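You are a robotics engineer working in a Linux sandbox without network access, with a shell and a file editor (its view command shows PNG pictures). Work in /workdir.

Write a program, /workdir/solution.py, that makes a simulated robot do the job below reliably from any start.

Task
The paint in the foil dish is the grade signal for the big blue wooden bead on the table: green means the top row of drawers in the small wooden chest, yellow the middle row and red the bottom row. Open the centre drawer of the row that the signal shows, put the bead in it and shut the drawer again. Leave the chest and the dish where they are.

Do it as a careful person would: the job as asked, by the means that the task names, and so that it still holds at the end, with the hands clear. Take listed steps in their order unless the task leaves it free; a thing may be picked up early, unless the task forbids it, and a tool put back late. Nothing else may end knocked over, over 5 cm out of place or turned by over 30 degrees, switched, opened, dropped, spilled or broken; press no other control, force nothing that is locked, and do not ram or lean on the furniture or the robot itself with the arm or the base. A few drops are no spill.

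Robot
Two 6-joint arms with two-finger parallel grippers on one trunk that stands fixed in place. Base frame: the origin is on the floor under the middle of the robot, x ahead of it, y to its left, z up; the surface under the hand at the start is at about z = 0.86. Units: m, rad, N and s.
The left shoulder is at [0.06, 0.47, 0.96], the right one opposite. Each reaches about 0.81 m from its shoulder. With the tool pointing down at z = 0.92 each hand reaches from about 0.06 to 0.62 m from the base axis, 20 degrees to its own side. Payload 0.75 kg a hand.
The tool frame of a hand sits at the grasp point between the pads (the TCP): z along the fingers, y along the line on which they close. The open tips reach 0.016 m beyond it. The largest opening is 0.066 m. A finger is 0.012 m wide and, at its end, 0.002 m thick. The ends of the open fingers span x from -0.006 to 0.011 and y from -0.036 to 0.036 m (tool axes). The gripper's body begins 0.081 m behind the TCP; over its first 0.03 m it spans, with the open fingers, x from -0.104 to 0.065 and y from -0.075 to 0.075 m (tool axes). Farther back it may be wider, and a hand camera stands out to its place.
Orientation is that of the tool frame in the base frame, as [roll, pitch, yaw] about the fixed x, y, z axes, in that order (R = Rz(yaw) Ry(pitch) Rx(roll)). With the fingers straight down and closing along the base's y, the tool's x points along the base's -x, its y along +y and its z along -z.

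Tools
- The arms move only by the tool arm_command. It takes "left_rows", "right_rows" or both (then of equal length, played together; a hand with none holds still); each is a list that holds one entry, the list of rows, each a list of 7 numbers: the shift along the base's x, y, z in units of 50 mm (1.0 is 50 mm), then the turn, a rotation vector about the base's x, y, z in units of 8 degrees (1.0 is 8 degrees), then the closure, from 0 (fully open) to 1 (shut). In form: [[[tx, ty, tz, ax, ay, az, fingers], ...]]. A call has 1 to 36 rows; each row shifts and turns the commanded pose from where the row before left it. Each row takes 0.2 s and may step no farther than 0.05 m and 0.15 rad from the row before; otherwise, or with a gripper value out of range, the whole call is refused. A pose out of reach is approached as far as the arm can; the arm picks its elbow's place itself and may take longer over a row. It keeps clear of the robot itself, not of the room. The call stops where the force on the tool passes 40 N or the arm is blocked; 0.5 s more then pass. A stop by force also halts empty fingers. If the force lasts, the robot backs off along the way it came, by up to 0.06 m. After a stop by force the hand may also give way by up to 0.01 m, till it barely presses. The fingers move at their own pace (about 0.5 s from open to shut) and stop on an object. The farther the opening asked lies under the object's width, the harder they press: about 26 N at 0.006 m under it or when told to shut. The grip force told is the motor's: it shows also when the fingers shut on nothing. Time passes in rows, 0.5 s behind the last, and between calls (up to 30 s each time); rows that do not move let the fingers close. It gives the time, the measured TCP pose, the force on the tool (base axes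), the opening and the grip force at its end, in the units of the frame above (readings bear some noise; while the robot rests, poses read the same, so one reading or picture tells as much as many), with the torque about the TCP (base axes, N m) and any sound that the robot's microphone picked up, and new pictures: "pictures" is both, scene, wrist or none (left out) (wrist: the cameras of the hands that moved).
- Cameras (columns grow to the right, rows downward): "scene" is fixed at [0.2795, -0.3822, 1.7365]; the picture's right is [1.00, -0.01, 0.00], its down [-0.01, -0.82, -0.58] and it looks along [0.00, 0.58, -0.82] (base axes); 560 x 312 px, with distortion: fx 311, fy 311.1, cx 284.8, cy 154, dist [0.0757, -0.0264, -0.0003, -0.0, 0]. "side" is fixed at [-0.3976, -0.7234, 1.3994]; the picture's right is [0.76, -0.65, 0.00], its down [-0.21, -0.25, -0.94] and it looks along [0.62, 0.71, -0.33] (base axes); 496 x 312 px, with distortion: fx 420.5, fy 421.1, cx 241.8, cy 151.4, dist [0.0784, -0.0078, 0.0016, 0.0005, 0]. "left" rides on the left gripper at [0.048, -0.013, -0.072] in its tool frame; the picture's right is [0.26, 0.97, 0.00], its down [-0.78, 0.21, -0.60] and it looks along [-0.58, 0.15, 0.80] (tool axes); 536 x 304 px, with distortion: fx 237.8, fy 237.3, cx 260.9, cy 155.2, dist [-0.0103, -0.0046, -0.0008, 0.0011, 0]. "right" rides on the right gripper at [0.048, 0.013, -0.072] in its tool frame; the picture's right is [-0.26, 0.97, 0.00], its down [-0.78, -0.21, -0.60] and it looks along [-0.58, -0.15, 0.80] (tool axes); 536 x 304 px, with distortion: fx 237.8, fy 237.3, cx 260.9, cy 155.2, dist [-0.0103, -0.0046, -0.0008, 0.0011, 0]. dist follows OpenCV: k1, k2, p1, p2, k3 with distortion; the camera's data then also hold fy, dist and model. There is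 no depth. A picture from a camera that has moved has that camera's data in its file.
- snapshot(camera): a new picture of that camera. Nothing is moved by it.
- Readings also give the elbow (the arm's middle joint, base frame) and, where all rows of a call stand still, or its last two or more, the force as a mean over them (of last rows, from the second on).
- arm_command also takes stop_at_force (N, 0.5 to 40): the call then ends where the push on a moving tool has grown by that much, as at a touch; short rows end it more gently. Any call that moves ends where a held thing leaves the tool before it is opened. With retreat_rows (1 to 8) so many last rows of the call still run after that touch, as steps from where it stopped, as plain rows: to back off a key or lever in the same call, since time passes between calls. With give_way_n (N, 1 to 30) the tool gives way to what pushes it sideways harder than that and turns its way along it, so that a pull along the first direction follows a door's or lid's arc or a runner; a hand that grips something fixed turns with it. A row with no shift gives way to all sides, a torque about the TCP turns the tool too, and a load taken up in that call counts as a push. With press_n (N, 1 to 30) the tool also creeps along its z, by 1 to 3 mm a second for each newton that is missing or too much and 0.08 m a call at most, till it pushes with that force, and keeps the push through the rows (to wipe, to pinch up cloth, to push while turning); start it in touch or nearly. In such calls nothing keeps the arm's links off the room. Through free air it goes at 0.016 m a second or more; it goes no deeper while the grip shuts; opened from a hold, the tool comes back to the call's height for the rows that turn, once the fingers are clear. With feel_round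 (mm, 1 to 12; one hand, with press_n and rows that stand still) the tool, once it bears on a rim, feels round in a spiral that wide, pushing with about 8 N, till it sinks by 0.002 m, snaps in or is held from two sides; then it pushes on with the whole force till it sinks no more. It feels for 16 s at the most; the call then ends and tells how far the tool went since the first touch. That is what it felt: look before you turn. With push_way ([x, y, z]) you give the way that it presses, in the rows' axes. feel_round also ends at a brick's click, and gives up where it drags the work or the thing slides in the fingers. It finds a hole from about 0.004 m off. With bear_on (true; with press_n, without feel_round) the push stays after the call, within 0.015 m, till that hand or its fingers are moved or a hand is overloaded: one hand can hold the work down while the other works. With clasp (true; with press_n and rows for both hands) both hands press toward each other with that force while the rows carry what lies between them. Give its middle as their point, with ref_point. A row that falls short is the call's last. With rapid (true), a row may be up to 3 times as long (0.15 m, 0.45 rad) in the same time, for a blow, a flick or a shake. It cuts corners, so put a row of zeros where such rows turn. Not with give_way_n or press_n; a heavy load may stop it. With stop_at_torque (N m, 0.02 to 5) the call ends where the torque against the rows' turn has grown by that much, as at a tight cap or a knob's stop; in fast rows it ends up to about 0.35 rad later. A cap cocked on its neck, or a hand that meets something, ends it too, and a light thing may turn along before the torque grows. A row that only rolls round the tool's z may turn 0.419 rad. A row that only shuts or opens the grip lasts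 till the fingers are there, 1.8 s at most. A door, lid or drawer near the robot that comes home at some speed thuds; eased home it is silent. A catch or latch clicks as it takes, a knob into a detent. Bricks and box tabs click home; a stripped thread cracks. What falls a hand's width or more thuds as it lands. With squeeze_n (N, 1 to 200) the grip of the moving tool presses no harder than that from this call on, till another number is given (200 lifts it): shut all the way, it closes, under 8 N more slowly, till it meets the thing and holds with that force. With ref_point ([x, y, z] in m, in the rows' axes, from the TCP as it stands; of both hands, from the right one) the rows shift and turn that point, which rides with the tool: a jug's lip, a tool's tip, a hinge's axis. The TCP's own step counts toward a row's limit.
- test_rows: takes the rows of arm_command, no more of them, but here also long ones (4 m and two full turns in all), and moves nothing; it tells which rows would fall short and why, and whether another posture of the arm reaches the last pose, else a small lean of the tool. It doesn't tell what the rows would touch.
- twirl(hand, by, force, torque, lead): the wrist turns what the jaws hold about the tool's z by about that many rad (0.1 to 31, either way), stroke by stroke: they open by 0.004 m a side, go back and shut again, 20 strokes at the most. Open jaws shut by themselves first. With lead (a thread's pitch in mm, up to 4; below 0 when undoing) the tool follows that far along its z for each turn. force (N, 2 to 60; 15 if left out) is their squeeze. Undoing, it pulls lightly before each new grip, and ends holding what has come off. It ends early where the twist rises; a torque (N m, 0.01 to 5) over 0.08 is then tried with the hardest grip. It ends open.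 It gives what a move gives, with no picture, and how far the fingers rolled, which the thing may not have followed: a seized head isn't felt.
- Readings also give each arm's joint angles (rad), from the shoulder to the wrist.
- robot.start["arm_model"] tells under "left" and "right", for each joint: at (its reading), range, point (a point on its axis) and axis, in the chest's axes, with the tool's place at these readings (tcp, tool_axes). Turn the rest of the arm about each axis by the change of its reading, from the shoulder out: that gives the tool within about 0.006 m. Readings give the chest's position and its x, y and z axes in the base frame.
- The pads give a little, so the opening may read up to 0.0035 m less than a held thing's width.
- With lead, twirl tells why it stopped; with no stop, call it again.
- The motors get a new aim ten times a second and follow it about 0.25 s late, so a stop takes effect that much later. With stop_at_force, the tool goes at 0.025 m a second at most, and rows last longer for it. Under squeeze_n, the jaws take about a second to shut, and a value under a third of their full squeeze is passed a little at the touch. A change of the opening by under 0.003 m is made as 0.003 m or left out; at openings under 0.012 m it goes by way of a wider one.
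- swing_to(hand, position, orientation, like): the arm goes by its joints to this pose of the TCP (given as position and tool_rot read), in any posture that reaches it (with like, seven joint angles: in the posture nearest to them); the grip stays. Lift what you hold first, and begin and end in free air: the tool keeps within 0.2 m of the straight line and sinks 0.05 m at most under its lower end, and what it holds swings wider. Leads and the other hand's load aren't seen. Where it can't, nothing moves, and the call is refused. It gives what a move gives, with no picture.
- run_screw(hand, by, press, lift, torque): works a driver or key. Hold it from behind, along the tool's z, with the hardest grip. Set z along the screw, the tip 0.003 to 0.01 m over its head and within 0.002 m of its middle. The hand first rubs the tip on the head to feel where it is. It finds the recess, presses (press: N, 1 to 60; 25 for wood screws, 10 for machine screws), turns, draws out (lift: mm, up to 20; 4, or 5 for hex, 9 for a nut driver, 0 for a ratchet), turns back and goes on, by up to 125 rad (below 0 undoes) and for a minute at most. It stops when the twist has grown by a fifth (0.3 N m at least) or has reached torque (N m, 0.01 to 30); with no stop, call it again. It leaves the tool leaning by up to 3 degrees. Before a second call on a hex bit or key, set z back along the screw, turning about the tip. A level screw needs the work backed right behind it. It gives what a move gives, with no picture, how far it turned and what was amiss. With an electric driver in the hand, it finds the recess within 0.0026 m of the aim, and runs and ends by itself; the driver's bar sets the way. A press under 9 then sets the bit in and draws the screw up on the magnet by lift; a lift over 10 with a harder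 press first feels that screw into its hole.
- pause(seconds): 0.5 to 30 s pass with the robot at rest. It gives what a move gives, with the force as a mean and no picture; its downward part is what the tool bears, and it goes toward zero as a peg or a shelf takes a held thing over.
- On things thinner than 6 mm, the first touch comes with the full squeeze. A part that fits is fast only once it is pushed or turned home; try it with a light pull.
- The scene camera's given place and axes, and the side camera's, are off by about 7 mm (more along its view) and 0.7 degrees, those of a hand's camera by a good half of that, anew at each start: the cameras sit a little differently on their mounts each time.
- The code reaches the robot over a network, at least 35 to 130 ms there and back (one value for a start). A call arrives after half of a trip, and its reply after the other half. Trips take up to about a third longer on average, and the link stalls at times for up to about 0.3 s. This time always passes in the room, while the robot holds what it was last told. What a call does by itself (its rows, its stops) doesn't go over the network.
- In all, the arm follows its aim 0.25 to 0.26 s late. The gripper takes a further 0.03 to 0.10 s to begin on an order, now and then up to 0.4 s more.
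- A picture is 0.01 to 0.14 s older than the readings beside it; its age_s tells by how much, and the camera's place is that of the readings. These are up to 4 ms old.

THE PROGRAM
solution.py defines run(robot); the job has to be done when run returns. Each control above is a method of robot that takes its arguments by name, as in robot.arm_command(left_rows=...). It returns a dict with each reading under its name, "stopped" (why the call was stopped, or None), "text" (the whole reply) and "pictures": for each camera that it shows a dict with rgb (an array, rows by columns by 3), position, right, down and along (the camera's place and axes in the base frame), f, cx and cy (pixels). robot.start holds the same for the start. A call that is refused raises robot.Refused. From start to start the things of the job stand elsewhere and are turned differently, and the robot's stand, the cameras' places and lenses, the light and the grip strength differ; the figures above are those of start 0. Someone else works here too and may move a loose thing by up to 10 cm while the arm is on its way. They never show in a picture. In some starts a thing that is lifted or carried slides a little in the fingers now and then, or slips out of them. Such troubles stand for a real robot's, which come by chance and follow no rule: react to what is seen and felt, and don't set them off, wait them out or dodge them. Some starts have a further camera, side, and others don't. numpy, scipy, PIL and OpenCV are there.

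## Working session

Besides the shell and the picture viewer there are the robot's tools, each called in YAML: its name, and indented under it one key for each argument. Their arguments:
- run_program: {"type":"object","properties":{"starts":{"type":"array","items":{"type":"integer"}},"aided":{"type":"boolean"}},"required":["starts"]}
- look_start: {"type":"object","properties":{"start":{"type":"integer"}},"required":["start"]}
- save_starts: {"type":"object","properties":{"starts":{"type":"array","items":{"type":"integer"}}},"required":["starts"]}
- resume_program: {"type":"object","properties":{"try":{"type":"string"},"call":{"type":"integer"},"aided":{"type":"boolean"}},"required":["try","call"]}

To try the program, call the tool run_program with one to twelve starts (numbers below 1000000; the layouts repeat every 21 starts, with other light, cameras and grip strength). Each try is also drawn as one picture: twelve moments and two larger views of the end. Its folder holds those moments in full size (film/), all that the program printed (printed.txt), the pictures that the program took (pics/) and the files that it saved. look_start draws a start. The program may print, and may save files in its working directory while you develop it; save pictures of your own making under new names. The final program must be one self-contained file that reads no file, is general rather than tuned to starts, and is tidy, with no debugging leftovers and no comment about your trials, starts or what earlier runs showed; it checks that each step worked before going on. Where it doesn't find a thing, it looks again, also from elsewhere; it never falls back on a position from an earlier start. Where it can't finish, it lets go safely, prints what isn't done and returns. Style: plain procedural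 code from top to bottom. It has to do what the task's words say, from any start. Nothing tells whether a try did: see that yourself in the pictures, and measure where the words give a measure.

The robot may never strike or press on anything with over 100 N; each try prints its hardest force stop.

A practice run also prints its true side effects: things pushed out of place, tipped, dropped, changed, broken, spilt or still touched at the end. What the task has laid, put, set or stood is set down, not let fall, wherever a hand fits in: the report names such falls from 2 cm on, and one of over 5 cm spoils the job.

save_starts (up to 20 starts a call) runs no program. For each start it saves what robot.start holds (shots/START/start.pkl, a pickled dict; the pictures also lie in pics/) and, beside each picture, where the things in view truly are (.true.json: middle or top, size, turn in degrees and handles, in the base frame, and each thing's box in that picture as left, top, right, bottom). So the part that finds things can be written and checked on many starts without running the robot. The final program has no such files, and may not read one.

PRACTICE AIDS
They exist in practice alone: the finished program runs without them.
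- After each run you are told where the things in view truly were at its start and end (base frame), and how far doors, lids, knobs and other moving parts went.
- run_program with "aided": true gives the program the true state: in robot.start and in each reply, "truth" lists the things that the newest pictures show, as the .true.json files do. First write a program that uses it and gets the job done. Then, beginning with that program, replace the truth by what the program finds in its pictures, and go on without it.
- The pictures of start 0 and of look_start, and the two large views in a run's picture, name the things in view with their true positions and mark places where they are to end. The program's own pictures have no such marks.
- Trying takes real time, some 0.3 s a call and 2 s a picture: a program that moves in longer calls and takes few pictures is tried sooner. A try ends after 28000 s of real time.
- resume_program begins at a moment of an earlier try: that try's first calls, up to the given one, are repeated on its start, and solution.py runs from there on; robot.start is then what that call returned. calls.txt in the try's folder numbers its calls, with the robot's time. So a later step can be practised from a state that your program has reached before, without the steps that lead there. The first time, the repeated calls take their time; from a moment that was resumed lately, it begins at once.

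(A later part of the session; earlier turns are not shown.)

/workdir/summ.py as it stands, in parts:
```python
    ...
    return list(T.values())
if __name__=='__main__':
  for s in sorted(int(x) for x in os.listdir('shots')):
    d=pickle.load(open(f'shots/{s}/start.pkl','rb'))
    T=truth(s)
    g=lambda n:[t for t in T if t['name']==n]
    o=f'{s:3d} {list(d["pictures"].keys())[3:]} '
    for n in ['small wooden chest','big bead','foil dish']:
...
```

```bash
cd /workdir; mkdir -p v; cat > mont.py <<'E'
import pickle, numpy as np, cv2, sys
def mont(ims, cols, name, scale=1):
    h=max(i.shape[0] for i in ims); w=max(i.shape[1] for i in ims)
    rows=(len(ims)+cols-1)//cols
    M=np.zeros((rows*h,cols*w,3),np.uint8)
    for k,i in enumerate(ims):
        M[(k//cols)*h:(k//cols)*h+i.shape[0],(k%cols)*w:(k%cols)*w+i.shape[1]]=i
    if scale!=1: M=cv2.resize(M,None,fx=scale,fy=scale,interpolation=cv2.INTER_CUBIC if scale>1 else cv2.INTER_AREA)
    cv2.imwrite(name,M[...,::-1])
if __name__=='__main__':
  for cam in ['scene','right','side','left']:
    ims=[]
    for s in range(12):
        d=pickle.load(open(f'shots/{s}/start.pkl','rb'))
        im=d['pictures'][cam]['rgb'].copy()
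        cv2.putText(im,str(s),(5,20),0,0.7,(255,0,255),2)
        ims.append(im)
    mont(ims,3,f'v/m_{cam}.png')
E
python3 mont.py
python3 - <<'E'
import pickle,numpy as np
np.set_printoptions(precision=3,suppress=True)
for s in range(40):
    d=pickle.load(open(f'/workdir/shots/{s}/start.pkl','rb'))
    p=d['pictures']
    print(s,*[(p[c]['position'],p[c]['along'],p[c]['f'],p[c]['rgb'].shape[:2]) for c in ['scene','side']],p['right']['f'],p['right']['rgb'].shape[:2])
E
```

```text
0 (array([ 0.28 , -0.382,  1.736]), array([ 0.004,  0.576, -0.818]), 311.0, (312, 560)) (array([-0.398, -0.723,  1.399]), array([ 0.618,  0.714, -0.328]), 420.5, (312, 496)) 237.8 (304, 536)
1 (array([0.195, 0.622, 1.768]), array([ 0.109, -0.7  , -0.706]), 416.6, (312, 560)) (array([-0.022, -0.91 ,  1.482]), array([ 0.29 ,  0.875, -0.388]), 420.5, (312, 496)) 237.8 (304, 536)
2 (array([0.281, 0.589, 1.547]), array([ 0.034, -0.817, -0.576]), 416.6, (312, 560)) (array([ 0.38 , -0.77 ,  1.256]), array([-0.156,  0.958, -0.24 ]), 371.2, (312, 496)) 237.8 (304, 536)
3 (array([ 0.136, -0.657,  1.478]), array([ 0.19 ,  0.839, -0.51 ]), 363.6, (312, 560)) (array([0.29 , 0.712, 1.284]), array([ 0.007, -0.977, -0.214]), 420.5, (312, 496)) 237.8 (304, 536)
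4 (array([0.093, 0.246, 1.884]), array([ 0.307, -0.185, -0.933]), 416.6, (312, 560)) (array([-0.029,  0.879,  1.248]), array([ 0.381, -0.915, -0.13 ]), 420.5, (312, 496)) 237.8 (304, 536)
5 (array([0.067, 0.466, 1.607]), array([ 0.312, -0.704, -0.638]), 416.6, (312, 560)) (array([ 0.158, -0.75 ,  1.29 ]), array([ 0.133,  0.95 , -0.282]), 373.3, (312, 496)) 237.8 (304, 536)
6 (array([0.343, 0.46 , 1.681]), array([-0.05 , -0.635, -0.771]), 416.6, (312, 560)) (array([ 0.179, -0.766,  1.282]), array([ 0.284,  0.92 , -0.269]), 380.4, (312, 496)) 237.8 (304, 536)
7 (array([ 0.396, -0.874,  1.831]), array([-0.076,  0.745, -0.663]), 416.6, (312, 560)) (array([0.243, 0.703, 1.289]), array([ 0.127, -0.968, -0.216]), 420.5, (312, 496)) 237.8 (304, 536)
8 (array([ 0.133, -0.648,  1.513]), array([ 0.191,  0.817, -0.545]), 370.3, (312, 560)) (array([0.229, 0.681, 1.343]), array([ 0.15 , -0.945, -0.29 ]), 420.5, (312, 496)) 237.8 (304, 536)
9 (array([ 0.472, -0.451,  1.716]), array([-0.155,  0.56 , -0.814]), 416.6, (312, 560)) (array([-0.154,  0.522,  1.284]), array([ 0.586, -0.773, -0.243]), 420.5, (312, 496)) 237.8 (304, 536)
10 (array([ 0.212, -0.456,  1.71 ]), array([ 0.094,  0.59 , -0.802]), 405.9, (312, 560)) (array([0.063, 0.677, 1.21 ]), array([ 0.291, -0.95 , -0.112]), 420.5, (312, 496)) 237.8 (304, 536)
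11 (array([ 0.349, -0.527,  1.663]), array([ 0.07 ,  0.66 , -0.748]), 390.5, (312, 560)) (array([-0.192, -0.507,  1.328]), array([ 0.629,  0.688, -0.361]), 420.5, (312, 496)) 237.8 (304, 536)
12 (array([0.251, 0.628, 1.479]), array([ 0.069, -0.875, -0.478]), 416.6, (312, 560)) (array([ 0.03 , -1.014,  1.508]), array([ 0.225,  0.896, -0.382]), 420.5, (312, 496)) 237.8 (304, 536)
13 (array([0.375, 0.516, 1.629]), array([-0.048, -0.708, -0.705]), 416.6, (312, 560)) (array([-0.199, -0.538,  1.304]), array([ 0.624,  0.712, -0.323]), 420.5, (312, 496)) 237.8 (304, 536)
14 (array([ 0.255, -0.483,  1.696]), array([ 0.033,  0.613, -0.789]), 406.5, (312, 560)) (array([0.317, 0.727, 1.24 ]), array([-0.032, -0.988, -0.154]), 420.5, (312, 496)) 237.8 (304, 536)
15 (array([0.308, 0.655, 1.76 ]), array([-0.006, -0.712, -0.702]), 416.6, (312, 560)) (array([-0.262, -0.406,  1.244]), array([ 0.747,  0.624, -0.23 ]), 372.3, (312, 496)) 237.8 (304, 536)
16 (array([ 0.023, -0.789,  1.831]), array([ 0.231,  0.71 , -0.666]), 416.6, (312, 560)) (array([-0.214, -0.507,  1.272]), array([ 0.666,  0.689, -0.286]), 420.5, (312, 496)) 237.8 (304, 536)
17 (array([ 0.205, -0.522,  1.56 ]), array([ 0.099,  0.741, -0.664]), 331.5, (312, 560)) (array([0.061, 0.922, 1.244]), array([ 0.251, -0.96 , -0.124]), 420.5, (312, 496)) 237.8 (304, 536)
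18 (array([ 0.253, -0.656,  1.523]), array([ 0.056,  0.822, -0.567]), 369.4, (312, 560)) (array([0.256, 0.715, 1.261]), array([ 0.052, -0.982, -0.181]), 420.5, (312, 496)) 237.8 (304, 536)
19 (array([0.406, 0.623, 1.492]), array([-0.143, -0.846, -0.513]), 416.6, (312, 560)) (array([ 0.436, -1.123,  1.304]), array([-0.154,  0.967, -0.204]), 420.5, (312, 496)) 237.8 (304, 536)
20 (array([0.344, 0.498, 1.647]), array([-0.041, -0.689, -0.724]), 416.6, (312, 560)) (array([ 0.134, -1.105,  1.343]), array([ 0.195,  0.952, -0.237]), 420.5, (312, 496)) 237.8 (304, 536)
21 (array([-0.072,  0.636,  1.633]), array([ 0.466, -0.646, -0.604]), 416.6, (312, 560)) (array([-0.25 , -0.419,  1.24 ]), array([ 0.734,  0.64 , -0.227]), 370.4, (312, 496)) 237.8 (304, 536)
22 (array([ 0.231, -0.541,  1.65 ]), array([ 0.059,  0.686, -0.725]), 389.4, (312, 560)) (array([-0.005, -1.062,  1.322]), array([ 0.253,  0.942, -0.221]), 420.5, (312, 496)) 237.8 (304, 536)
23 (array([ 0.446, -0.467,  1.712]), array([-0.2  ,  0.545, -0.814]), 416.6, (312, 560)) (array([0.367, 0.72 , 1.264]), array([-0.099, -0.977, -0.188]), 420.5, (312, 496)) 237.8 (304, 536)
24 (array([ 0.162, -0.659,  1.478]), array([ 0.161,  0.843, -0.513]), 361.4, (312, 560)) (array([0.322, 0.73 , 1.225]), array([-0.04 , -0.99 , -0.133]), 420.5, (312, 496)) 237.8 (304, 536)
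25 (array([ 0.185, -0.529,  1.635]), array([ 0.123,  0.69 , -0.714]), 377.9, (312, 560)) (array([0.226, 0.721, 1.245]), array([ 0.091, -0.984, -0.157]), 420.5, (312, 496)) 237.8 (304, 536)
26 (array([0.118, 0.592, 1.485]), array([ 0.237, -0.848, -0.473]), 416.6, (312, 560)) (array([-0.031, -0.981,  1.525]), array([ 0.278,  0.874, -0.398]), 420.5, (312, 496)) 237.8 (304, 536)
27 (array([ 0.404, -0.442,  1.683]), array([-0.084,  0.636, -0.767]), 317.4, (312, 560)) (array([-0.24 , -0.436,  1.212]), array([ 0.725,  0.661, -0.195]), 371.0, (312, 496)) 237.8 (304, 536)
28 (array([ 0.346, -0.415,  1.711]), array([-0.098,  0.599, -0.794]), 314.9, (312, 560)) (array([-0.113,  0.834,  1.23 ]), array([ 0.497, -0.86 , -0.117]), 420.5, (312, 496)) 237.8 (304, 536)
29 (array([0.276, 0.682, 1.737]), array([ 0.026, -0.742, -0.669]), 416.6, (312, 560)) (array([ 0.465, -0.652,  1.305]), array([-0.287,  0.896, -0.338]), 322.1, (312, 496)) 237.8 (304, 536)
30 (array([-0.12 ,  0.668,  1.558]), array([ 0.535, -0.687, -0.491]), 416.6, (312, 560)) (array([-0.227, -0.408,  1.341]), array([ 0.688,  0.612, -0.391]), 420.5, (312, 496)) 237.8 (304, 536)
31 (array([ 0.048, -0.848,  1.803]), array([ 0.206,  0.746, -0.633]), 416.6, (312, 560)) (array([0.372, 0.706, 1.298]), array([-0.106, -0.966, -0.238]), 420.5, (312, 496)) 237.8 (304, 536)
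32 (array([ 0.209, -0.637,  1.537]), array([ 0.106,  0.805, -0.583]), 368.3, (312, 560)) (array([0.28 , 0.724, 1.228]), array([ 0.018, -0.991, -0.137]), 420.5, (312, 496)) 237.8 (304, 536)
33 (array([ 0.219, -0.499,  1.671]), array([ 0.08 ,  0.645, -0.76 ]), 391.2, (312, 560)) (array([0.239, 0.706, 1.308]), array([ 0.133, -0.962, -0.239]), 420.5, (312, 496)) 237.8 (304, 536)
34 (array([-0.136,  0.666,  1.544]), array([ 0.558, -0.685, -0.468]), 416.6, (312, 560)) (array([ 0.2  , -0.63 ,  1.362]), array([ 0.293,  0.861, -0.416]), 319.5, (312, 496)) 237.8 (304, 536)
35 (array([ 0.264, -0.453,  1.717]), array([ 0.024,  0.575, -0.818]), 416.6, (312, 560)) (array([ 0.16 , -1.027,  1.533]), array([ 0.147,  0.901, -0.407]), 420.5, (312, 496)) 237.8 (304, 536)
36 (array([ 0.281, -0.659,  1.538]), array([ 0.066,  0.813, -0.578]), 375.4, (312, 560)) (array([0.403, 0.713, 1.262]), array([-0.148, -0.971, -0.188]), 420.5, (312, 496)) 237.8 (304, 536)
37 (array([ 0.295, -0.924,  1.75 ]), array([ 0.004,  0.802, -0.598]), 416.6, (312, 560)) (array([0.263, 0.055, 1.85 ]), array([ 0.027, -0.077, -0.997]), 420.5, (312, 496)) 237.8 (304, 536)
38 (array([ 0.169, -0.539,  1.535]), array([ 0.148,  0.761, -0.631]), 333.5, (312, 560)) (array([-0.127,  0.826,  1.231]), array([ 0.516, -0.849, -0.114]), 420.5, (312, 496)) 237.8 (304, 536)
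39 (array([ 0.331, -0.747,  1.871]), array([-0.055,  0.707, -0.706]), 416.6, (312, 560)) (array([0.316, 0.97 , 1.274]), array([-0.027, -0.984, -0.178]), 420.5, (312, 496)) 237.8 (304, 536)
```

View /workdir/v/m_scene.png

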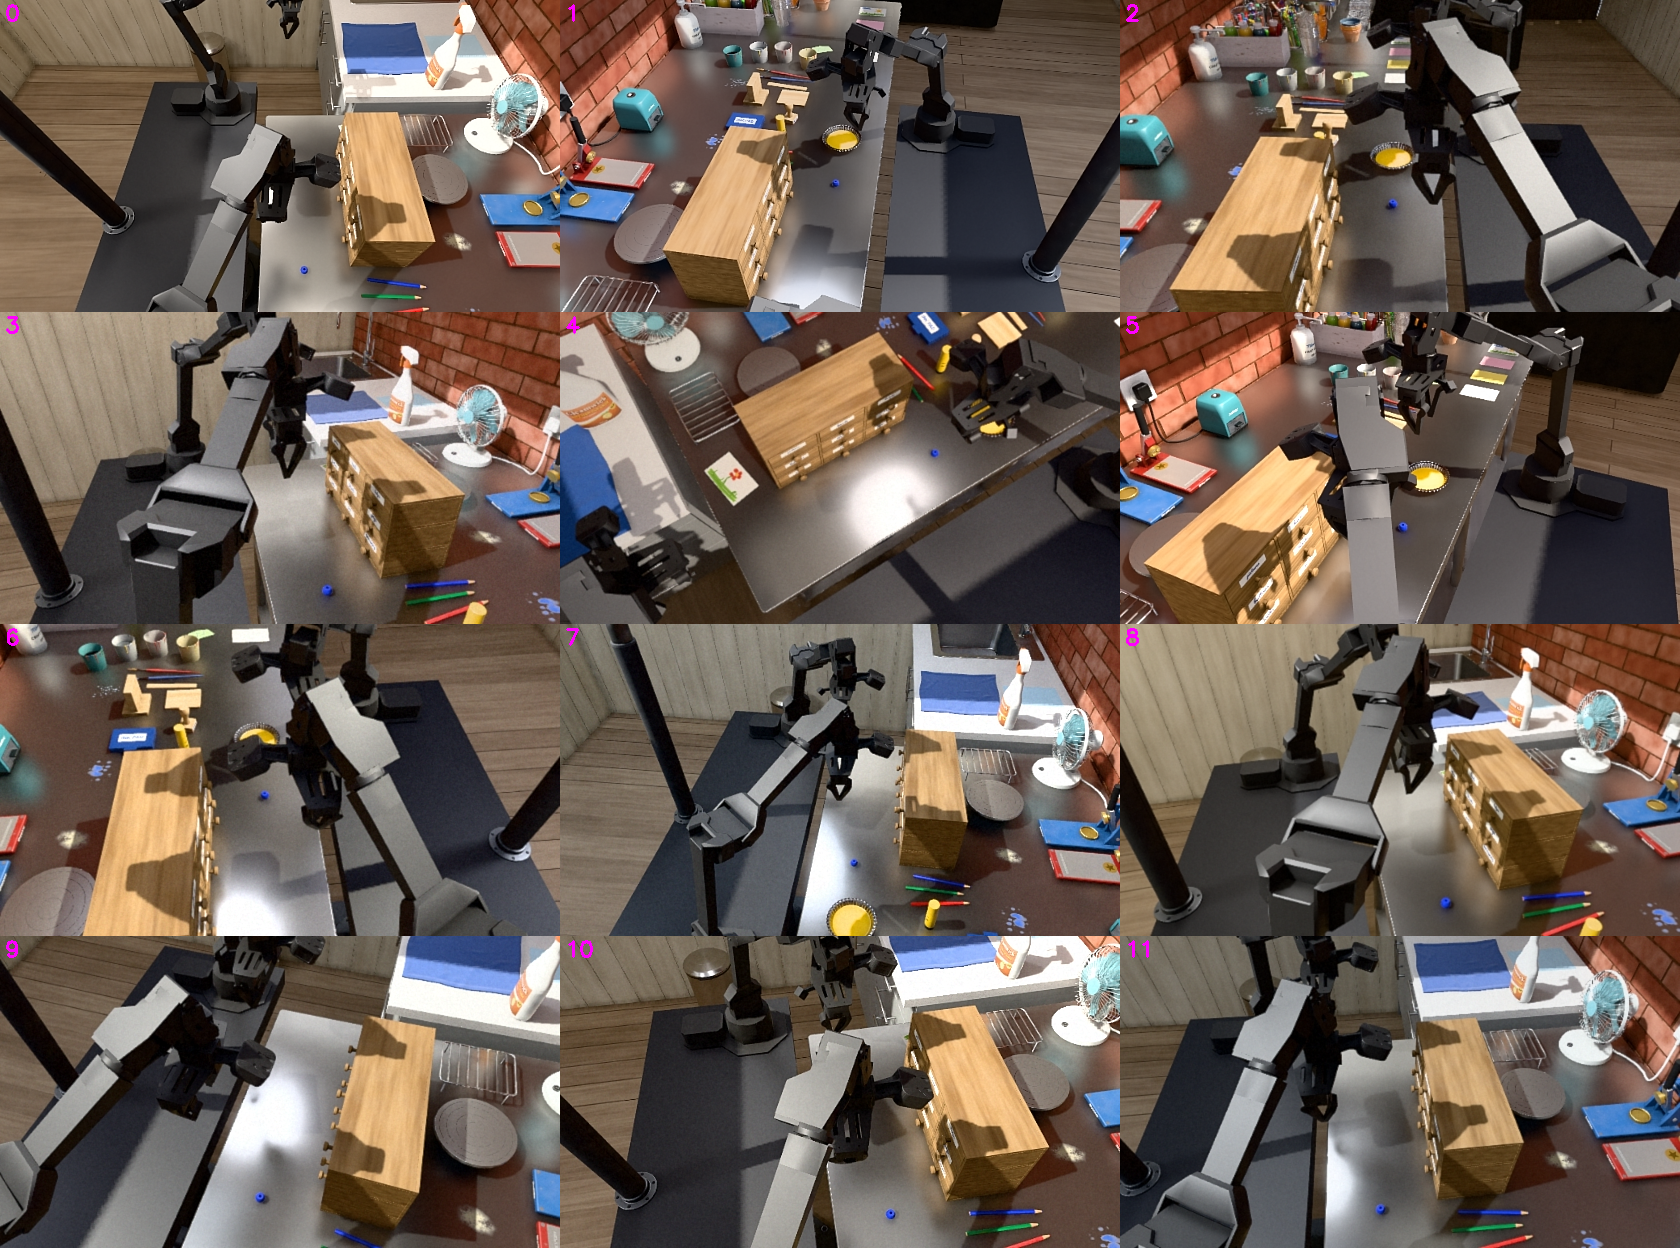

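View /workdir/v/m_right.png

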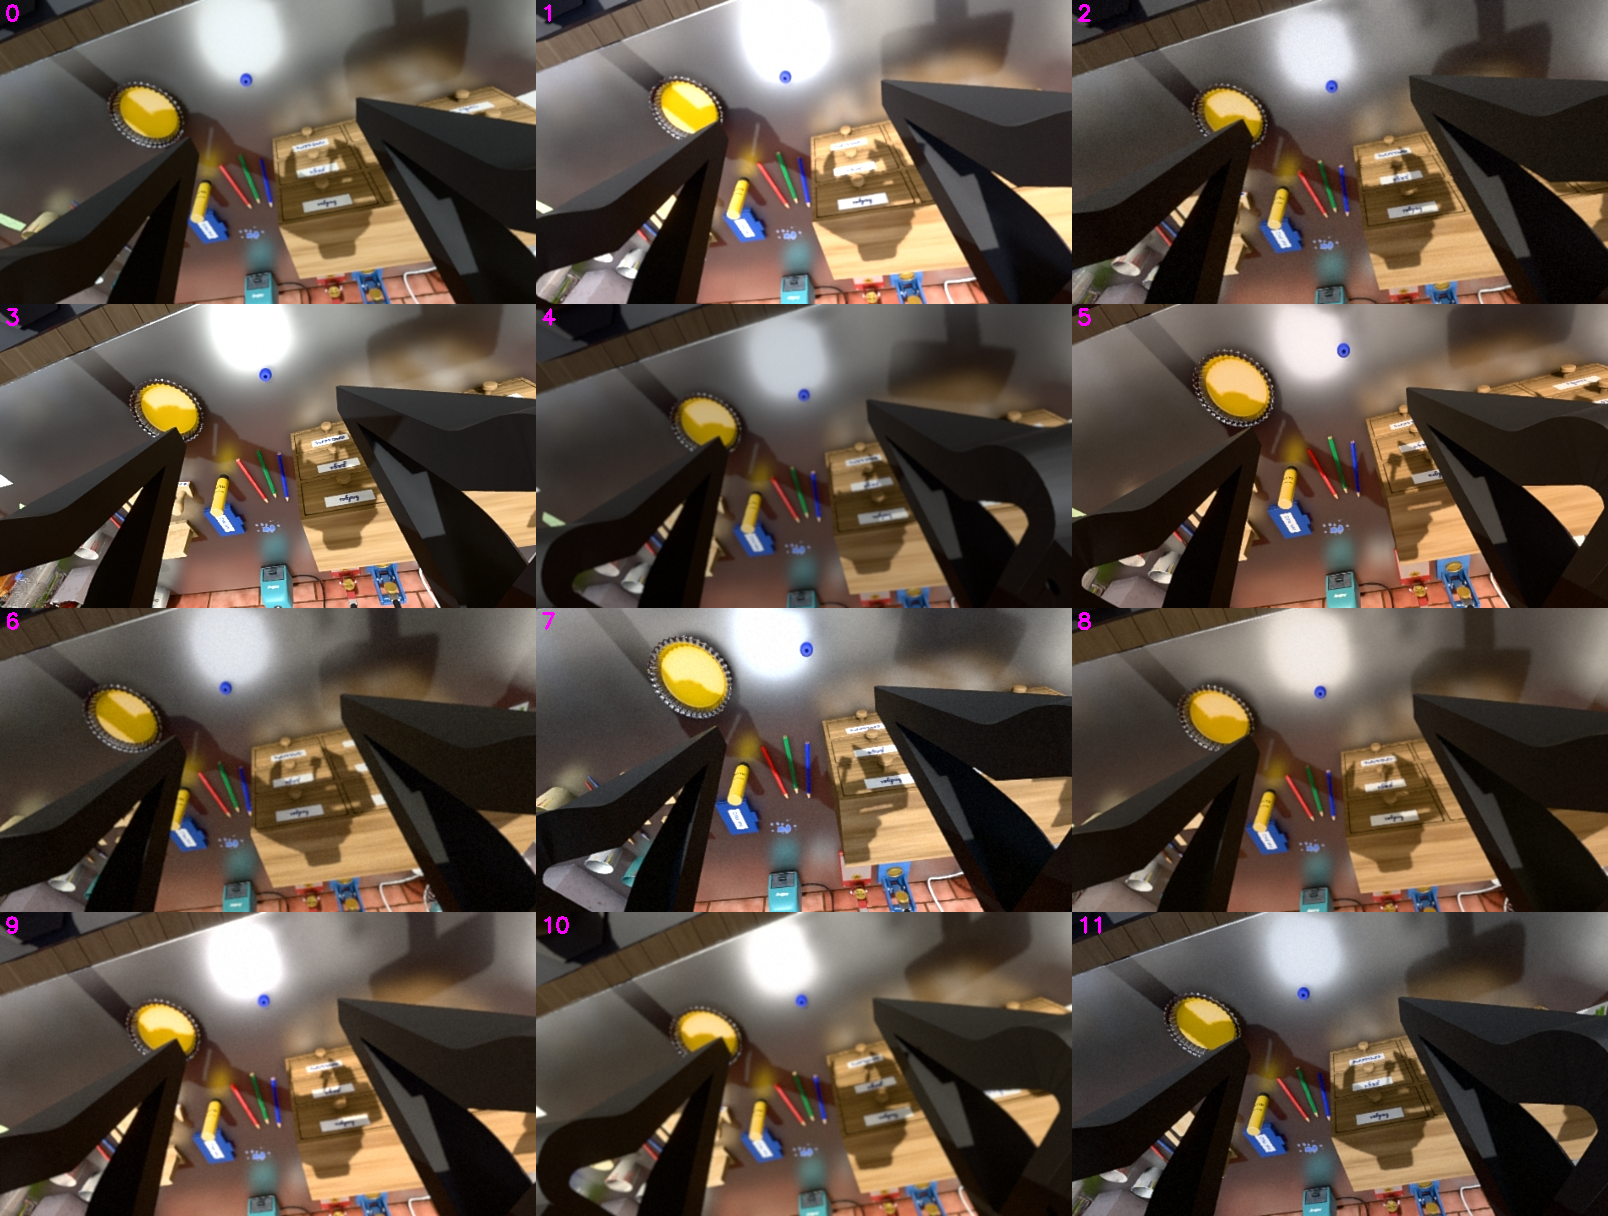

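View /workdir/v/m_side.png

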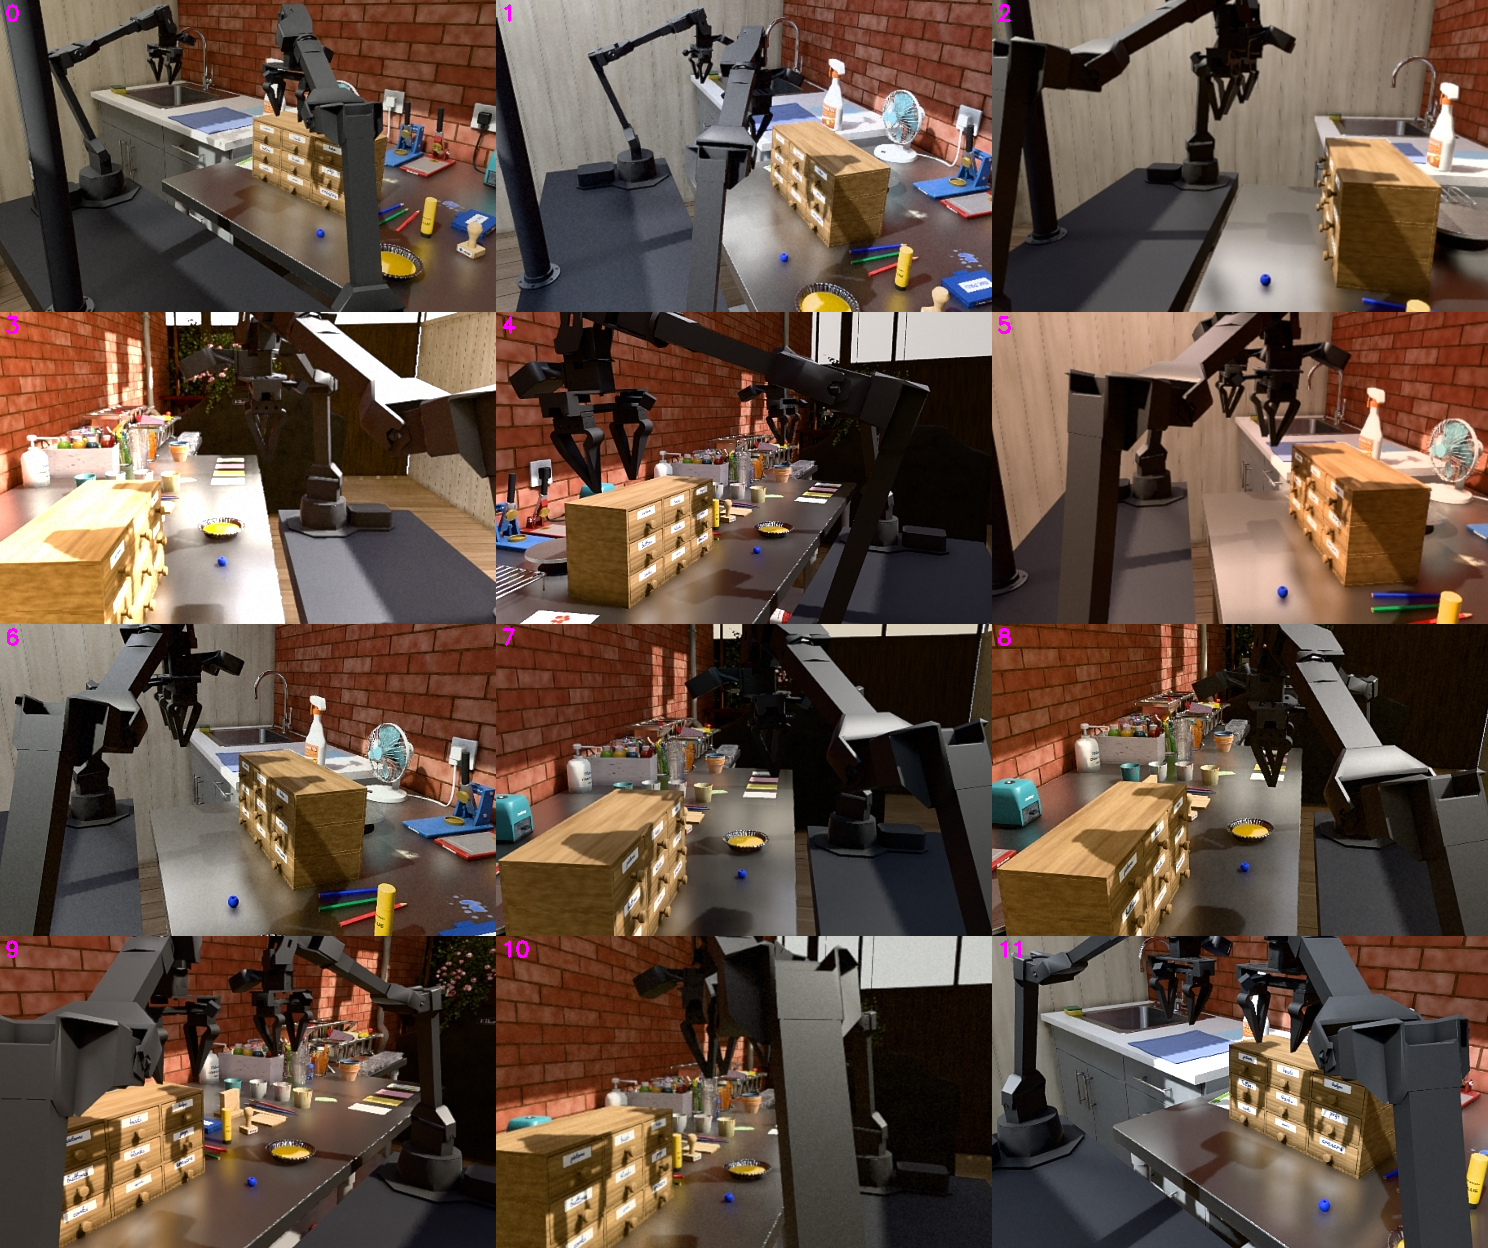

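```bash
cd /workdir; cat > lib0.py <<'E'
import numpy as np, pickle, cv2
from scipy.spatial.transform import Rotation as Rot
np.set_printoptions(precision=4,suppress=True,linewidth=200)
LOG=[]
class S: pass
def pose(r,h): return np.array(r[h+'_position']),Rot.from_euler('xyz',r[h+'_tool_rot']).as_matrix()
def toolR(tilt,yaw=0,roll=0):
    # tilt: 0 fingers down, 90 fingers forward
    R0=np.diag([-1.,1,-1])
    return Rot.from_euler('z',yaw,degrees=True).as_matrix()@Rot.from_euler('y',-tilt,degrees=True).as_matrix()@R0@Rot.from_euler('z',roll,degrees=True).as_matrix()
def init(robot):
    S.robot=robot; S.r=robot.start; S.cmd={h:pose(robot.start,h) for h in('left','right')}; S.g={'left':0,'right':0}
    LOG.append(('start',dict(robot.start)))
def rows_to(h,p,R,g,step=0.04,ang=0.12,hold=0):
    p0,R0=S.cmd[h]
    d=np.array(p)-p0; rv=Rot.from_matrix(R@R0.T).as_rotvec()
    n=max(1,int(np.ceil(max(np.linalg.norm(d)/step,np.linalg.norm(rv)/ang))))
    return [[*map(float,d/n/0.05),*map(float,np.degrees(rv)/n/8),float(g)]]*n+[[0,0,0,0,0,0,float(g)]]*hold
def go(h,p,R=None,g=None,pics='none',tag='',step=0.04,hold=0,**kw):
    if R is None: R=S.cmd[h][1]
    if g is None: g=S.g[h]
    rows=rows_to(h,p,R,g,step=step,hold=hold)
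    while rows:
        k=dict(kw)
        if pics!='none' and len(rows)<=36: k['pictures']=pics
        r=S.robot.arm_command(**{h+'_rows':[rows[:36]]},**k); rows=rows[36:]
        if r['stopped']: break
    S.cmd[h]=(np.array(p,float),R); S.g[h]=g; S.r=r
    pm,Rm=pose(r,h)
    print(tag,h,'t',r['time'],'cmd',np.array(p),'err',(pm-p)*1000,'rerr',np.degrees(Rot.from_matrix(Rm@R.T).as_rotvec()).round(1),'F',r[h+'_contact_force'],'w',r[h+'_width'],r[h+'_grasp_force'],'q',r[h+'_joint angles'],r['stopped'])
    LOG.append((tag,dict(r)))
    return r
def snap(c,tag=''):
    r=S.robot.snapshot(camera=c); LOG.append((tag,dict(r))); return r
def save(n='log.pkl'): pickle.dump(LOG,open(n,'wb'))
E
cat > e1.py <<'E'
def run(robot):
    init(robot)
    try:
        r=go('right',[0.30,-0.30,1.12],toolR(0),pics='both',tag='r_high')
        print(r['text']); print(r.keys())
        r=snap('side'); print(r['text']); print(r.keys())
        go('left',[0.25,0.10,1.15],toolR(20),pics='wrist',tag='l20')
        go('left',[0.25,0.04,1.10],toolR(35),pics='wrist',tag='l35')
        go('left',[0.28,0.04,1.02],toolR(45),pics='wrist',tag='l45')
        go('left',[0.34,0.04,1.0],toolR(55),pics='both',tag='l55')
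        snap('side')
        go('left',[0.38,0.04,0.98],toolR(55),pics='wrist',tag='l55b')
        go('left',[0.41,0.04,0.97],toolR(55),pics='both',tag='l55c')
        snap('side')
        go('left',[0.30,0.10,1.1],toolR(55),tag='back')
        go('left',[0.30,0.35,1.17],toolR(0),tag='back')
        go('right',[0.34,-0.16,1.0],toolR(0),pics='wrist',tag='r1')
        go('right',[0.34,-0.16,0.93],toolR(0),pics='both',tag='r2')
        go('right',[0.34,-0.16,0.93],toolR(0),g=0.5,hold=3,pics='wrist',tag='r3')
        go('right',[0.34,-0.16,0.93],toolR(0),g=1,hold=3,pics='wrist',tag='r4')
        go('right',[0.30,-0.16,1.1],toolR(0),g=0,tag='r5')
        go('right',[0.30,-0.16,1.1],toolR(0,90),pics='both',tag='r6')
        go('right',[0.30,-0.06,1.1],toolR(0,179),pics='both',tag='r7')
        snap('side')
    finally: save()
E
cat lib0.py e1.py > solution.py
```

```text
(no output)
```

run_program:
  starts: [2]
  aided: true

```text
start 2: the program ran to its end; ended at 26 s after 20 calls; force stops 0; side effects: none; picture: runs/003_start2/film.png
truly, at the start (base frame, m): blanks drawer middle [0.535, 0.04, 0.949], slid to 0.0 (shut 0.0, open 0.11); big bead middle [0.34, -0.16, 0.868], turned -180.0 degrees; pictures drawer middle [0.535, 0.164, 1.013], slid to 0.0 (shut 0.0, open 0.11); badges drawer middle [0.535, -0.084, 1.013], slid to 0.0 (shut 0.0, open 0.11); beads drawer middle [0.535, 0.04, 1.013], slid to 0.0 (shut 0.0, open 0.11); buttons drawer middle [0.535, 0.164, 0.949], slid to 0.0 (shut 0.0, open 0.11); pegs drawer middle [0.535, -0.084, 0.949], slid to 0.0 (shut 0.0, open 0.11); small wooden chest middle [0.54, 0.04, 0.959], turned -180.0 degrees; foil dish middle [0.35, -0.34, 0.872], turned -180.0 degrees; corks drawer middle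 [0.535, 0.164, 0.885], slid to 0.0 (shut 0.0, open 0.11); erasers drawer middle [0.535, -0.084, 0.885], slid to 0.0 (shut 0.0, open 0.11); spools drawer middle [0.535, 0.04, 0.885], slid to 0.0 (shut 0.0, open 0.11); glue stick cap middle [0.54, -0.32, 0.943], turned -90.0 degrees; glue stick middle [0.54, -0.32, 0.904], turned -90.0 degrees; blunt pencil middle [0.558, -0.222, 0.864], turned -91.0 degrees; blunt pencil middle [0.578, -0.191, 0.864], turned -97.0 degrees
truly, at the end (base frame, m): blanks drawer middle [0.535, 0.04, 0.949], slid to 0.0 (shut 0.0, open 0.11); big bead middle [0.34, -0.16, 0.868], turned -180.0 degrees; badges drawer middle [0.535, -0.084, 1.013], slid to 0.0 (shut 0.0, open 0.11); beads drawer middle [0.535, 0.04, 1.013], slid to 0.0 (shut 0.0, open 0.11); pegs drawer middle [0.535, -0.084, 0.949], slid to 0.0 (shut 0.0, open 0.11); small wooden chest middle [0.54, 0.04, 0.959], turned -180.0 degrees; erasers drawer middle [0.535, -0.084, 0.885], slid to 0.0 (shut 0.0, open 0.11); thread spool middle [0.528, 0.008, 0.888], turned -180.0 degrees; thread spool middle [0.52, 0.04, 0.888], turned -180.0 degrees; spools drawer middle [0.535, 0.04, 0.885], slid to 0.0 (shut 0.0, open 0.11); thread spool middle [0.525, 0.072, 0.888], turned -180.0 degrees; pictures drawer middle [0.535, 0.164, 1.013], slid to 0.0 (shut 0.0, open 0.11); foil dish middle [0.35, -0.34, 0.872], turned -180.0 degrees; buttons drawer middle [0.535, 0.164, 0.949], slid to 0.0 (shut 0.0, open 0.11); blunt pencil middle [0.558, -0.222, 0.864], turned -91.0 degrees; glue stick cap middle [0.54, -0.32, 0.943], turned -90.0 degrees
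truly, parts that move: blanks drawer slides from 0 (shut) to 110 (open) mm: 0 at the start, 0 to 0 on the way, 0 at the end; pictures drawer slides from 0 (shut) to 110 (open) mm: 0 at the start, 0 to 0 on the way, 0 at the end; badges drawer slides from 0 (shut) to 110 (open) mm: 0 at the start, 0 to 0 on the way, 0 at the end; beads drawer slides from 0 (shut) to 110 (open) mm: 0 at the start, 0 to 0 on the way, 0 at the end; buttons drawer slides from 0 (shut) to 110 (open) mm: 0 at the start, 0 to 0 on the way, 0 at the end; pegs drawer slides from 0 (shut) to 110 (open) mm: 0 at the start, 0 to 0 on the way, 0 at the end; corks drawer slides from 0 (shut) to 110 (open) mm: 0 at the start, 0 to 0 on the way, 0 at the end; erasers drawer slides from 0 (shut) to 110 (open) mm: 0 at the start, 0 to 0 on the way, 0 at the end
.15] err [ 0.2 -3.5 -7.8] rerr [ 1.1  0.9 -0.4] F [7.1, -18.3, 10.8] w 0.066 0.0 q [1.25, 0.169, 0.0, 1.112, -0.326, 1.759, 1.162] None
l35 left t 4.1 cmd [0.25 0.04 1.1 ] err [-1.3  4.1  5.7] rerr [-0.4  0.2 -0.4] F [0.5, -1.1, 5.2] w 0.066 0.0 q [1.396, 0.251, 0.0, 1.206, -0.595, 1.555, 1.361] None
l45 left t 5.3 cmd [0.28 0.04 1.02] err [-3.4  2.   4.8] rerr [-0.3  0.  -0.6] F [-1.9, -1.9, 6.2] w 0.066 0.1 q [1.396, 0.278, 0.0, 1.515, -0.81, 1.279, 1.604] None
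l55 left t 6.3 cmd [0.34 0.04 1.  ] err [-4.   3.8  2.8] rerr [-0.2  0.2 -0.8] F [-0.6, -2.4, 5.8] w 0.066 0.2 q [1.311, 0.344, 0.0, 1.583, -1.038, 1.148, 1.726] None
l55b left t 7.4 cmd [0.38 0.04 0.98] err [-4.8  5.8  0. ] rerr [ 0.2  0.2 -0.5] F [-6.4, 13.9, 0.0] w 0.066 0.0 q [1.225, 0.407, 0.0, 1.566, -1.068, 1.065, 1.721] None
l55c left t 8.2 cmd [0.41 0.04 0.97] err [-5.6  6.1 -0.6] rerr [ 0.2  0.3 -0.4] F [-6.2, 14.0, 1.1] w 0.066 0.0 q [1.166, 0.452, 0.0, 1.527, -1.077, 1.012, 1.696] None
back left t 9.9 cmd [0.3 0.1 1.1] err [  1.9  -2.  -11. ] rerr [ 1.5  0.2 -0.9] F [2.9, -7.1, -3.0] w 0.066 0.1 q [1.363, 0.086, 0.0, 1.651, -0.976, 1.309, 1.559] None
back left t 12.1 cmd [0.3  0.35 1.17] err [-2.4  2.6  3.4] rerr [-0.7 -0.6 -0.2] F [-9.1, 3.4, -11.5] w 0.066 0.0 q [0.454, -0.255, 0.0, 1.457, 0.007, 1.923, 0.454] None
r1 right t 13.6 cmd [ 0.34 -0.16  1.  ] err [-3.8 -6.6  4.1] rerr [-0.   0.4 -0.1] F [-11.0, -12.3, -5.6] w 0.066 0.0 q [0.829, 0.187, 0.0, 1.518, 0.005, 1.442, 0.829] None
r2 right t 14.6 cmd [ 0.34 -0.16  0.93] err [ 0.8 -2.3 10.2] rerr [ 0.7 -0.3 -0.2] F [2.6, 3.6, 6.9] w 0.066 0.0 q [0.829, 0.244, 0.0, 1.656, 0.005, 1.23, 0.831] None
r3 right t 16.2 cmd [ 0.34 -0.16  0.93] err [-0.5 -3.7  4.9] rerr [0.4 0.  0.1] F [-1.2, -3.7, 2.3] w 0.033 0.1 q [0.829, 0.248, 0.0, 1.669, 0.005, 1.222, 0.826] None
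r4 right t 17.8 cmd [ 0.34 -0.16  0.93] err [-0.6 -3.7  4.8] rerr [0.4 0.  0.1] F [-3.8, -3.8, 1.7] w 0.0 24.8 q [0.829, 0.248, 0.0, 1.669, 0.005, 1.222, 0.826] None
r5 right t 19.4 cmd [ 0.3  -0.16  1.1 ] err [  0.7  -1.4 -12.7] rerr [-1.1  1.1 -0. ] F [0.0, -1.5, -8.7] w 0.066 0.0 q [0.906, 0.134, 0.0, 1.311, 0.005, 1.724, 0.906] None
r6 right t 22.8 cmd [ 0.3  -0.16  1.1 ] err [-1.2 -1.8 -3.9] rerr [-0.6  1.6 -0. ] F [-0.6, 0.2, -1.5] w 0.066 0.1 q [0.904, 0.133, 0.0, 1.283, 0.016, 1.752, -0.665] None
r7 right t 25.9 cmd [ 0.3  -0.06  1.1 ] err [ 0.3 -3.5  1. ] rerr [-1.6  1.  -0.4] F [-14.6, -25.0, -16.5] w 0.066 0.1 q [1.037, 0.511, 0.0, 0.691, 0.002, 1.97, -2.082] None
```

```bash
cd /workdir; ls runs/003_start2 runs/003_start2/pics | head -80; head -60 runs/003_start2/printed.txt | cut -c1-400; cat > showlog.py <<'E'
import pickle,sys,cv2,numpy as np
from mont import mont
L=pickle.load(open(sys.argv[1],'rb'))
cams=sys.argv[2].split(','); ims=[]
sel=sys.argv[4].split(',') if len(sys.argv)>4 else None
for i,(tag,r) in enumerate(L):
    if sel and str(i) not in sel: continue
    for c,p in r.get('pictures',{}).items():
        if c in cams:
            im=p['rgb'].copy()
            if c in('left','right'): im=im[::-1,::-1].copy()
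            cv2.putText(im,f'{i} {tag} {c}',(5,15),0,0.5,(255,0,255),1); ims.append(im)
mont(ims,int(sys.argv[3]),'v/log.png',scale=float(sys.argv[5]) if len(sys.argv)>5 else 1)
E
python3 showlog.py runs/003_start2/log.pkl left,right 3; cp v/log.png v/a.png;  python3 showlog.py runs/003_start2/log.pkl scene,side 3
```

```text
runs/003_start2:
calls.txt
film
film.png
log.pkl
pics
printed.txt
solution.py

runs/003_start2/pics:
000_left.json
000_left.png
000_right.json
000_right.png
000_scene.json
000_scene.png
000_side.json
000_side.png
001_right.json
001_right.png
001_scene.json
001_scene.png
002_side.json
002_side.png
003_left.json
003_left.png
004_left.json
004_left.png
005_left.json
005_left.png
006_left.json
006_left.png
006_scene.json
006_scene.png
007_side.json
007_side.png
008_left.json
008_left.png
009_left.json
009_left.png
009_scene.json
009_scene.png
010_side.json
010_side.png
013_right.json
013_right.png
015_right.json
015_right.png
015_scene.json
015_scene.png
016_right.json
016_right.png
017_right.json
017_right.png
019_right.json
019_right.png
019_scene.json
019_scene.png
020_right.json
020_right.png
020_scene.json
020_scene.png
021_side.json
021_side.png
r_high right t 1.6 cmd [ 0.3  -0.3   1.12] err [0.7 3.3 0.9] rerr [-0.2  0.7  0. ] F [11.4, 8.5, 9.7] w 0.066 0.1 q [0.62, -0.183, 0.0, 1.571, 0.005, 1.766, 0.62] None
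time: 1.6
left_position: [0.2634, 0.123, 1.1739]
left_tool_rot: [3.133, -0.004, -3.141]
left_contact_force: [-1.5, 3.3, -2.0]
left_moment: [0.02, -0.01, 0.0]
left_width: 0.066
left_grasp_force: 0.1
left_joint angles: [1.042, 0.278, 0.0, 0.803, 0.0, 2.072, 1.04]
left_elbow: [0.13, 0.35, 1.232]
right_position: [0.3007, -0.2967, 1.1209]
right_tool_rot: [-3.138, -0.012, -3.141]
right_contact_force: [11.4, 8.5, 9.7]
right_moment: [-0.25, 0.23, -0.07]
right_width: 0.066
right_grasp_force: 0.1
right_joint angles: [0.62, -0.183, 0.0, 1.571, 0.005, 1.766, 0.62]
right_elbow: [0.063, -0.4682, 1.266]
right joints allow a turn about the tool's z of: [2.443, -3.665]
chest position: [0.0001, -0.0001, 0.96]
chest axes: [[1.0, 0.0, 0.0], [0.0, 1.0, 0.0], [0.0, 0.0, 1.0]]
dict_keys(['stopped', 'text', 'time', 'left_position', 'left_tool_rot', 'left_contact_force', 'left_moment', 'left_width', 'left_grasp_force', 'left_joint angles', 'left_elbow', 'right_position', 'right_tool_rot', 'right_contact_force', 'right_moment', 'right_width', 'right_grasp_force', 'right_joint angles', 'right_elbow', "right joints allow a turn about the tool's z of", 'chest position', 'ches
taken
dict_keys(['stopped', 'text', 'taken', 'truth', 'pictures'])
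l20 left t 2.9 cmd [0.25 0.1  1.15] err [ 0.2 -3.5 -7.8] rerr [ 1.1  0.9 -0.4] F [7.1, -18.3, 10.8] w 0.066 0.0 q [1.25, 0.169, 0.0, 1.112, -0.326, 1.759, 1.162] None
l35 left t 4.1 cmd [0.25 0.04 1.1 ] err [-1.3  4.1  5.7] rerr [-0.4  0.2 -0.4] F [0.5, -1.1, 5.2] w 0.066 0.0 q [1.396, 0.251, 0.0, 1.206, -0.595, 1.555, 1.361] None
l45 left t 5.3 cmd [0.28 0.04 1.02] err [-3.4  2.   4.8] rerr [-0.3  0.  -0.6] F [-1.9, -1.9, 6.2] w 0.066 0.1 q [1.396, 0.278, 0.0, 1.515, -0.81, 1.279, 1.604] None
l55 left t 6.3 cmd [0.34 0.04 1.  ] err [-4.   3.8  2.8] rerr [-0.2  0.2 -0.8] F [-0.6, -2.4, 5.8] w 0.066 0.2 q [1.311, 0.344, 0.0, 1.583, -1.038, 1.148, 1.726] None
l55b left t 7.4 cmd [0.38 0.04 0.98] err [-4.8  5.8  0. ] rerr [ 0.2  0.2 -0.5] F [-6.4, 13.9, 0.0] w 0.066 0.0 q [1.225, 0.407, 0.0, 1.566, -1.068, 1.065, 1.721] None
l55c left t 8.2 cmd [0.41 0.04 0.97] err [-5.6  6.1 -0.6] rerr [ 0.2  0.3 -0.4] F [-6.2, 14.0, 1.1] w 0.066 0.0 q [1.166, 0.452, 0.0, 1.527, -1.077, 1.012, 1.696] None
back left t 9.9 cmd [0.3 0.1 1.1] err [  1.9  -2.  -11. ] rerr [ 1.5  0.2 -0.9] F [2.9, -7.1, -3.0] w 0.066 0.1 q [1.363, 0.086, 0.0, 1.651, -0.976, 1.309, 1.559] None
back left t 12.1 cmd [0.3  0.35 1.17] err [-2.4  2.6  3.4] rerr [-0.7 -0.6 -0.2] F [-9.1, 3.4, -11.5] w 0.066 0.0 q [0.454, -0.255, 0.0, 1.457, 0.007, 1.923, 0.454] None
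r1 right t 13.6 cmd [ 0.34 -0.16  1.  ] err [-3.8 -6.6  4.1] rerr [-0.   0.4 -0.1] F [-11.0, -12.3, -5.6] w 0.066 0.0 q [0.829, 0.187, 0.0, 1.518, 0.005, 1.442, 0.829] None
r2 right t 14.6 cmd [ 0.34 -0.16  0.93] err [ 0.8 -2.3 10.2] rerr [ 0.7 -0.3 -0.2] F [2.6, 3.6, 6.9] w 0.066 0.0 q [0.829, 0.244, 0.0, 1.656, 0.005, 1.23, 0.831] None
r3 right t 16.2 cmd [ 0.34 -0.16  0.93] err [-0.5 -3.7  4.9] rerr [0.4 0.  0.1] F [-1.2, -3.7, 2.3] w 0.033 0.1 q [0.829, 0.248, 0.0, 1.669, 0.005, 1.222, 0.826] None
r4 right t 17.8 cmd [ 0.34 -0.16  0.93] err [-0.6 -3.7  4.8] rerr [0.4 0.  0.1] F [-3.8, -3.8, 1.7] w 0.0 24.8 q [0.829, 0.248, 0.0, 1.669, 0.005, 1.222, 0.826] None
r5 right t 19.4 cmd [ 0.3  -0.16  1.1 ] err [  0.7  -1.4 -12.7] rerr [-1.1  1.1 -0. ] F [0.0, -1.5, -8.7] w 0.066 0.0 q [0.906, 0.134, 0.0, 1.311, 0.005, 1.724, 0.906] None
r6 right t 22.8 cmd [ 0.3  -0.16  1.1 ] err [-1.2 -1.8 -3.9] rerr [-0.6  1.6 -0. ] F [-0.6, 0.2, -1.5] w 0.066 0.1 q [0.904, 0.133, 0.0, 1.283, 0.016, 1.752, -0.665] None
r7 right t 25.9 cmd [ 0.3  -0.06  1.1 ] err [ 0.3 -3.5  1. ] rerr [-1.6  1.  -0.4] F [-14.6, -25.0, -16.5] w 0.066 0.1 q [1.037, 0.511, 0.0, 0.691, 0.002, 1.97, -2.082] None
```

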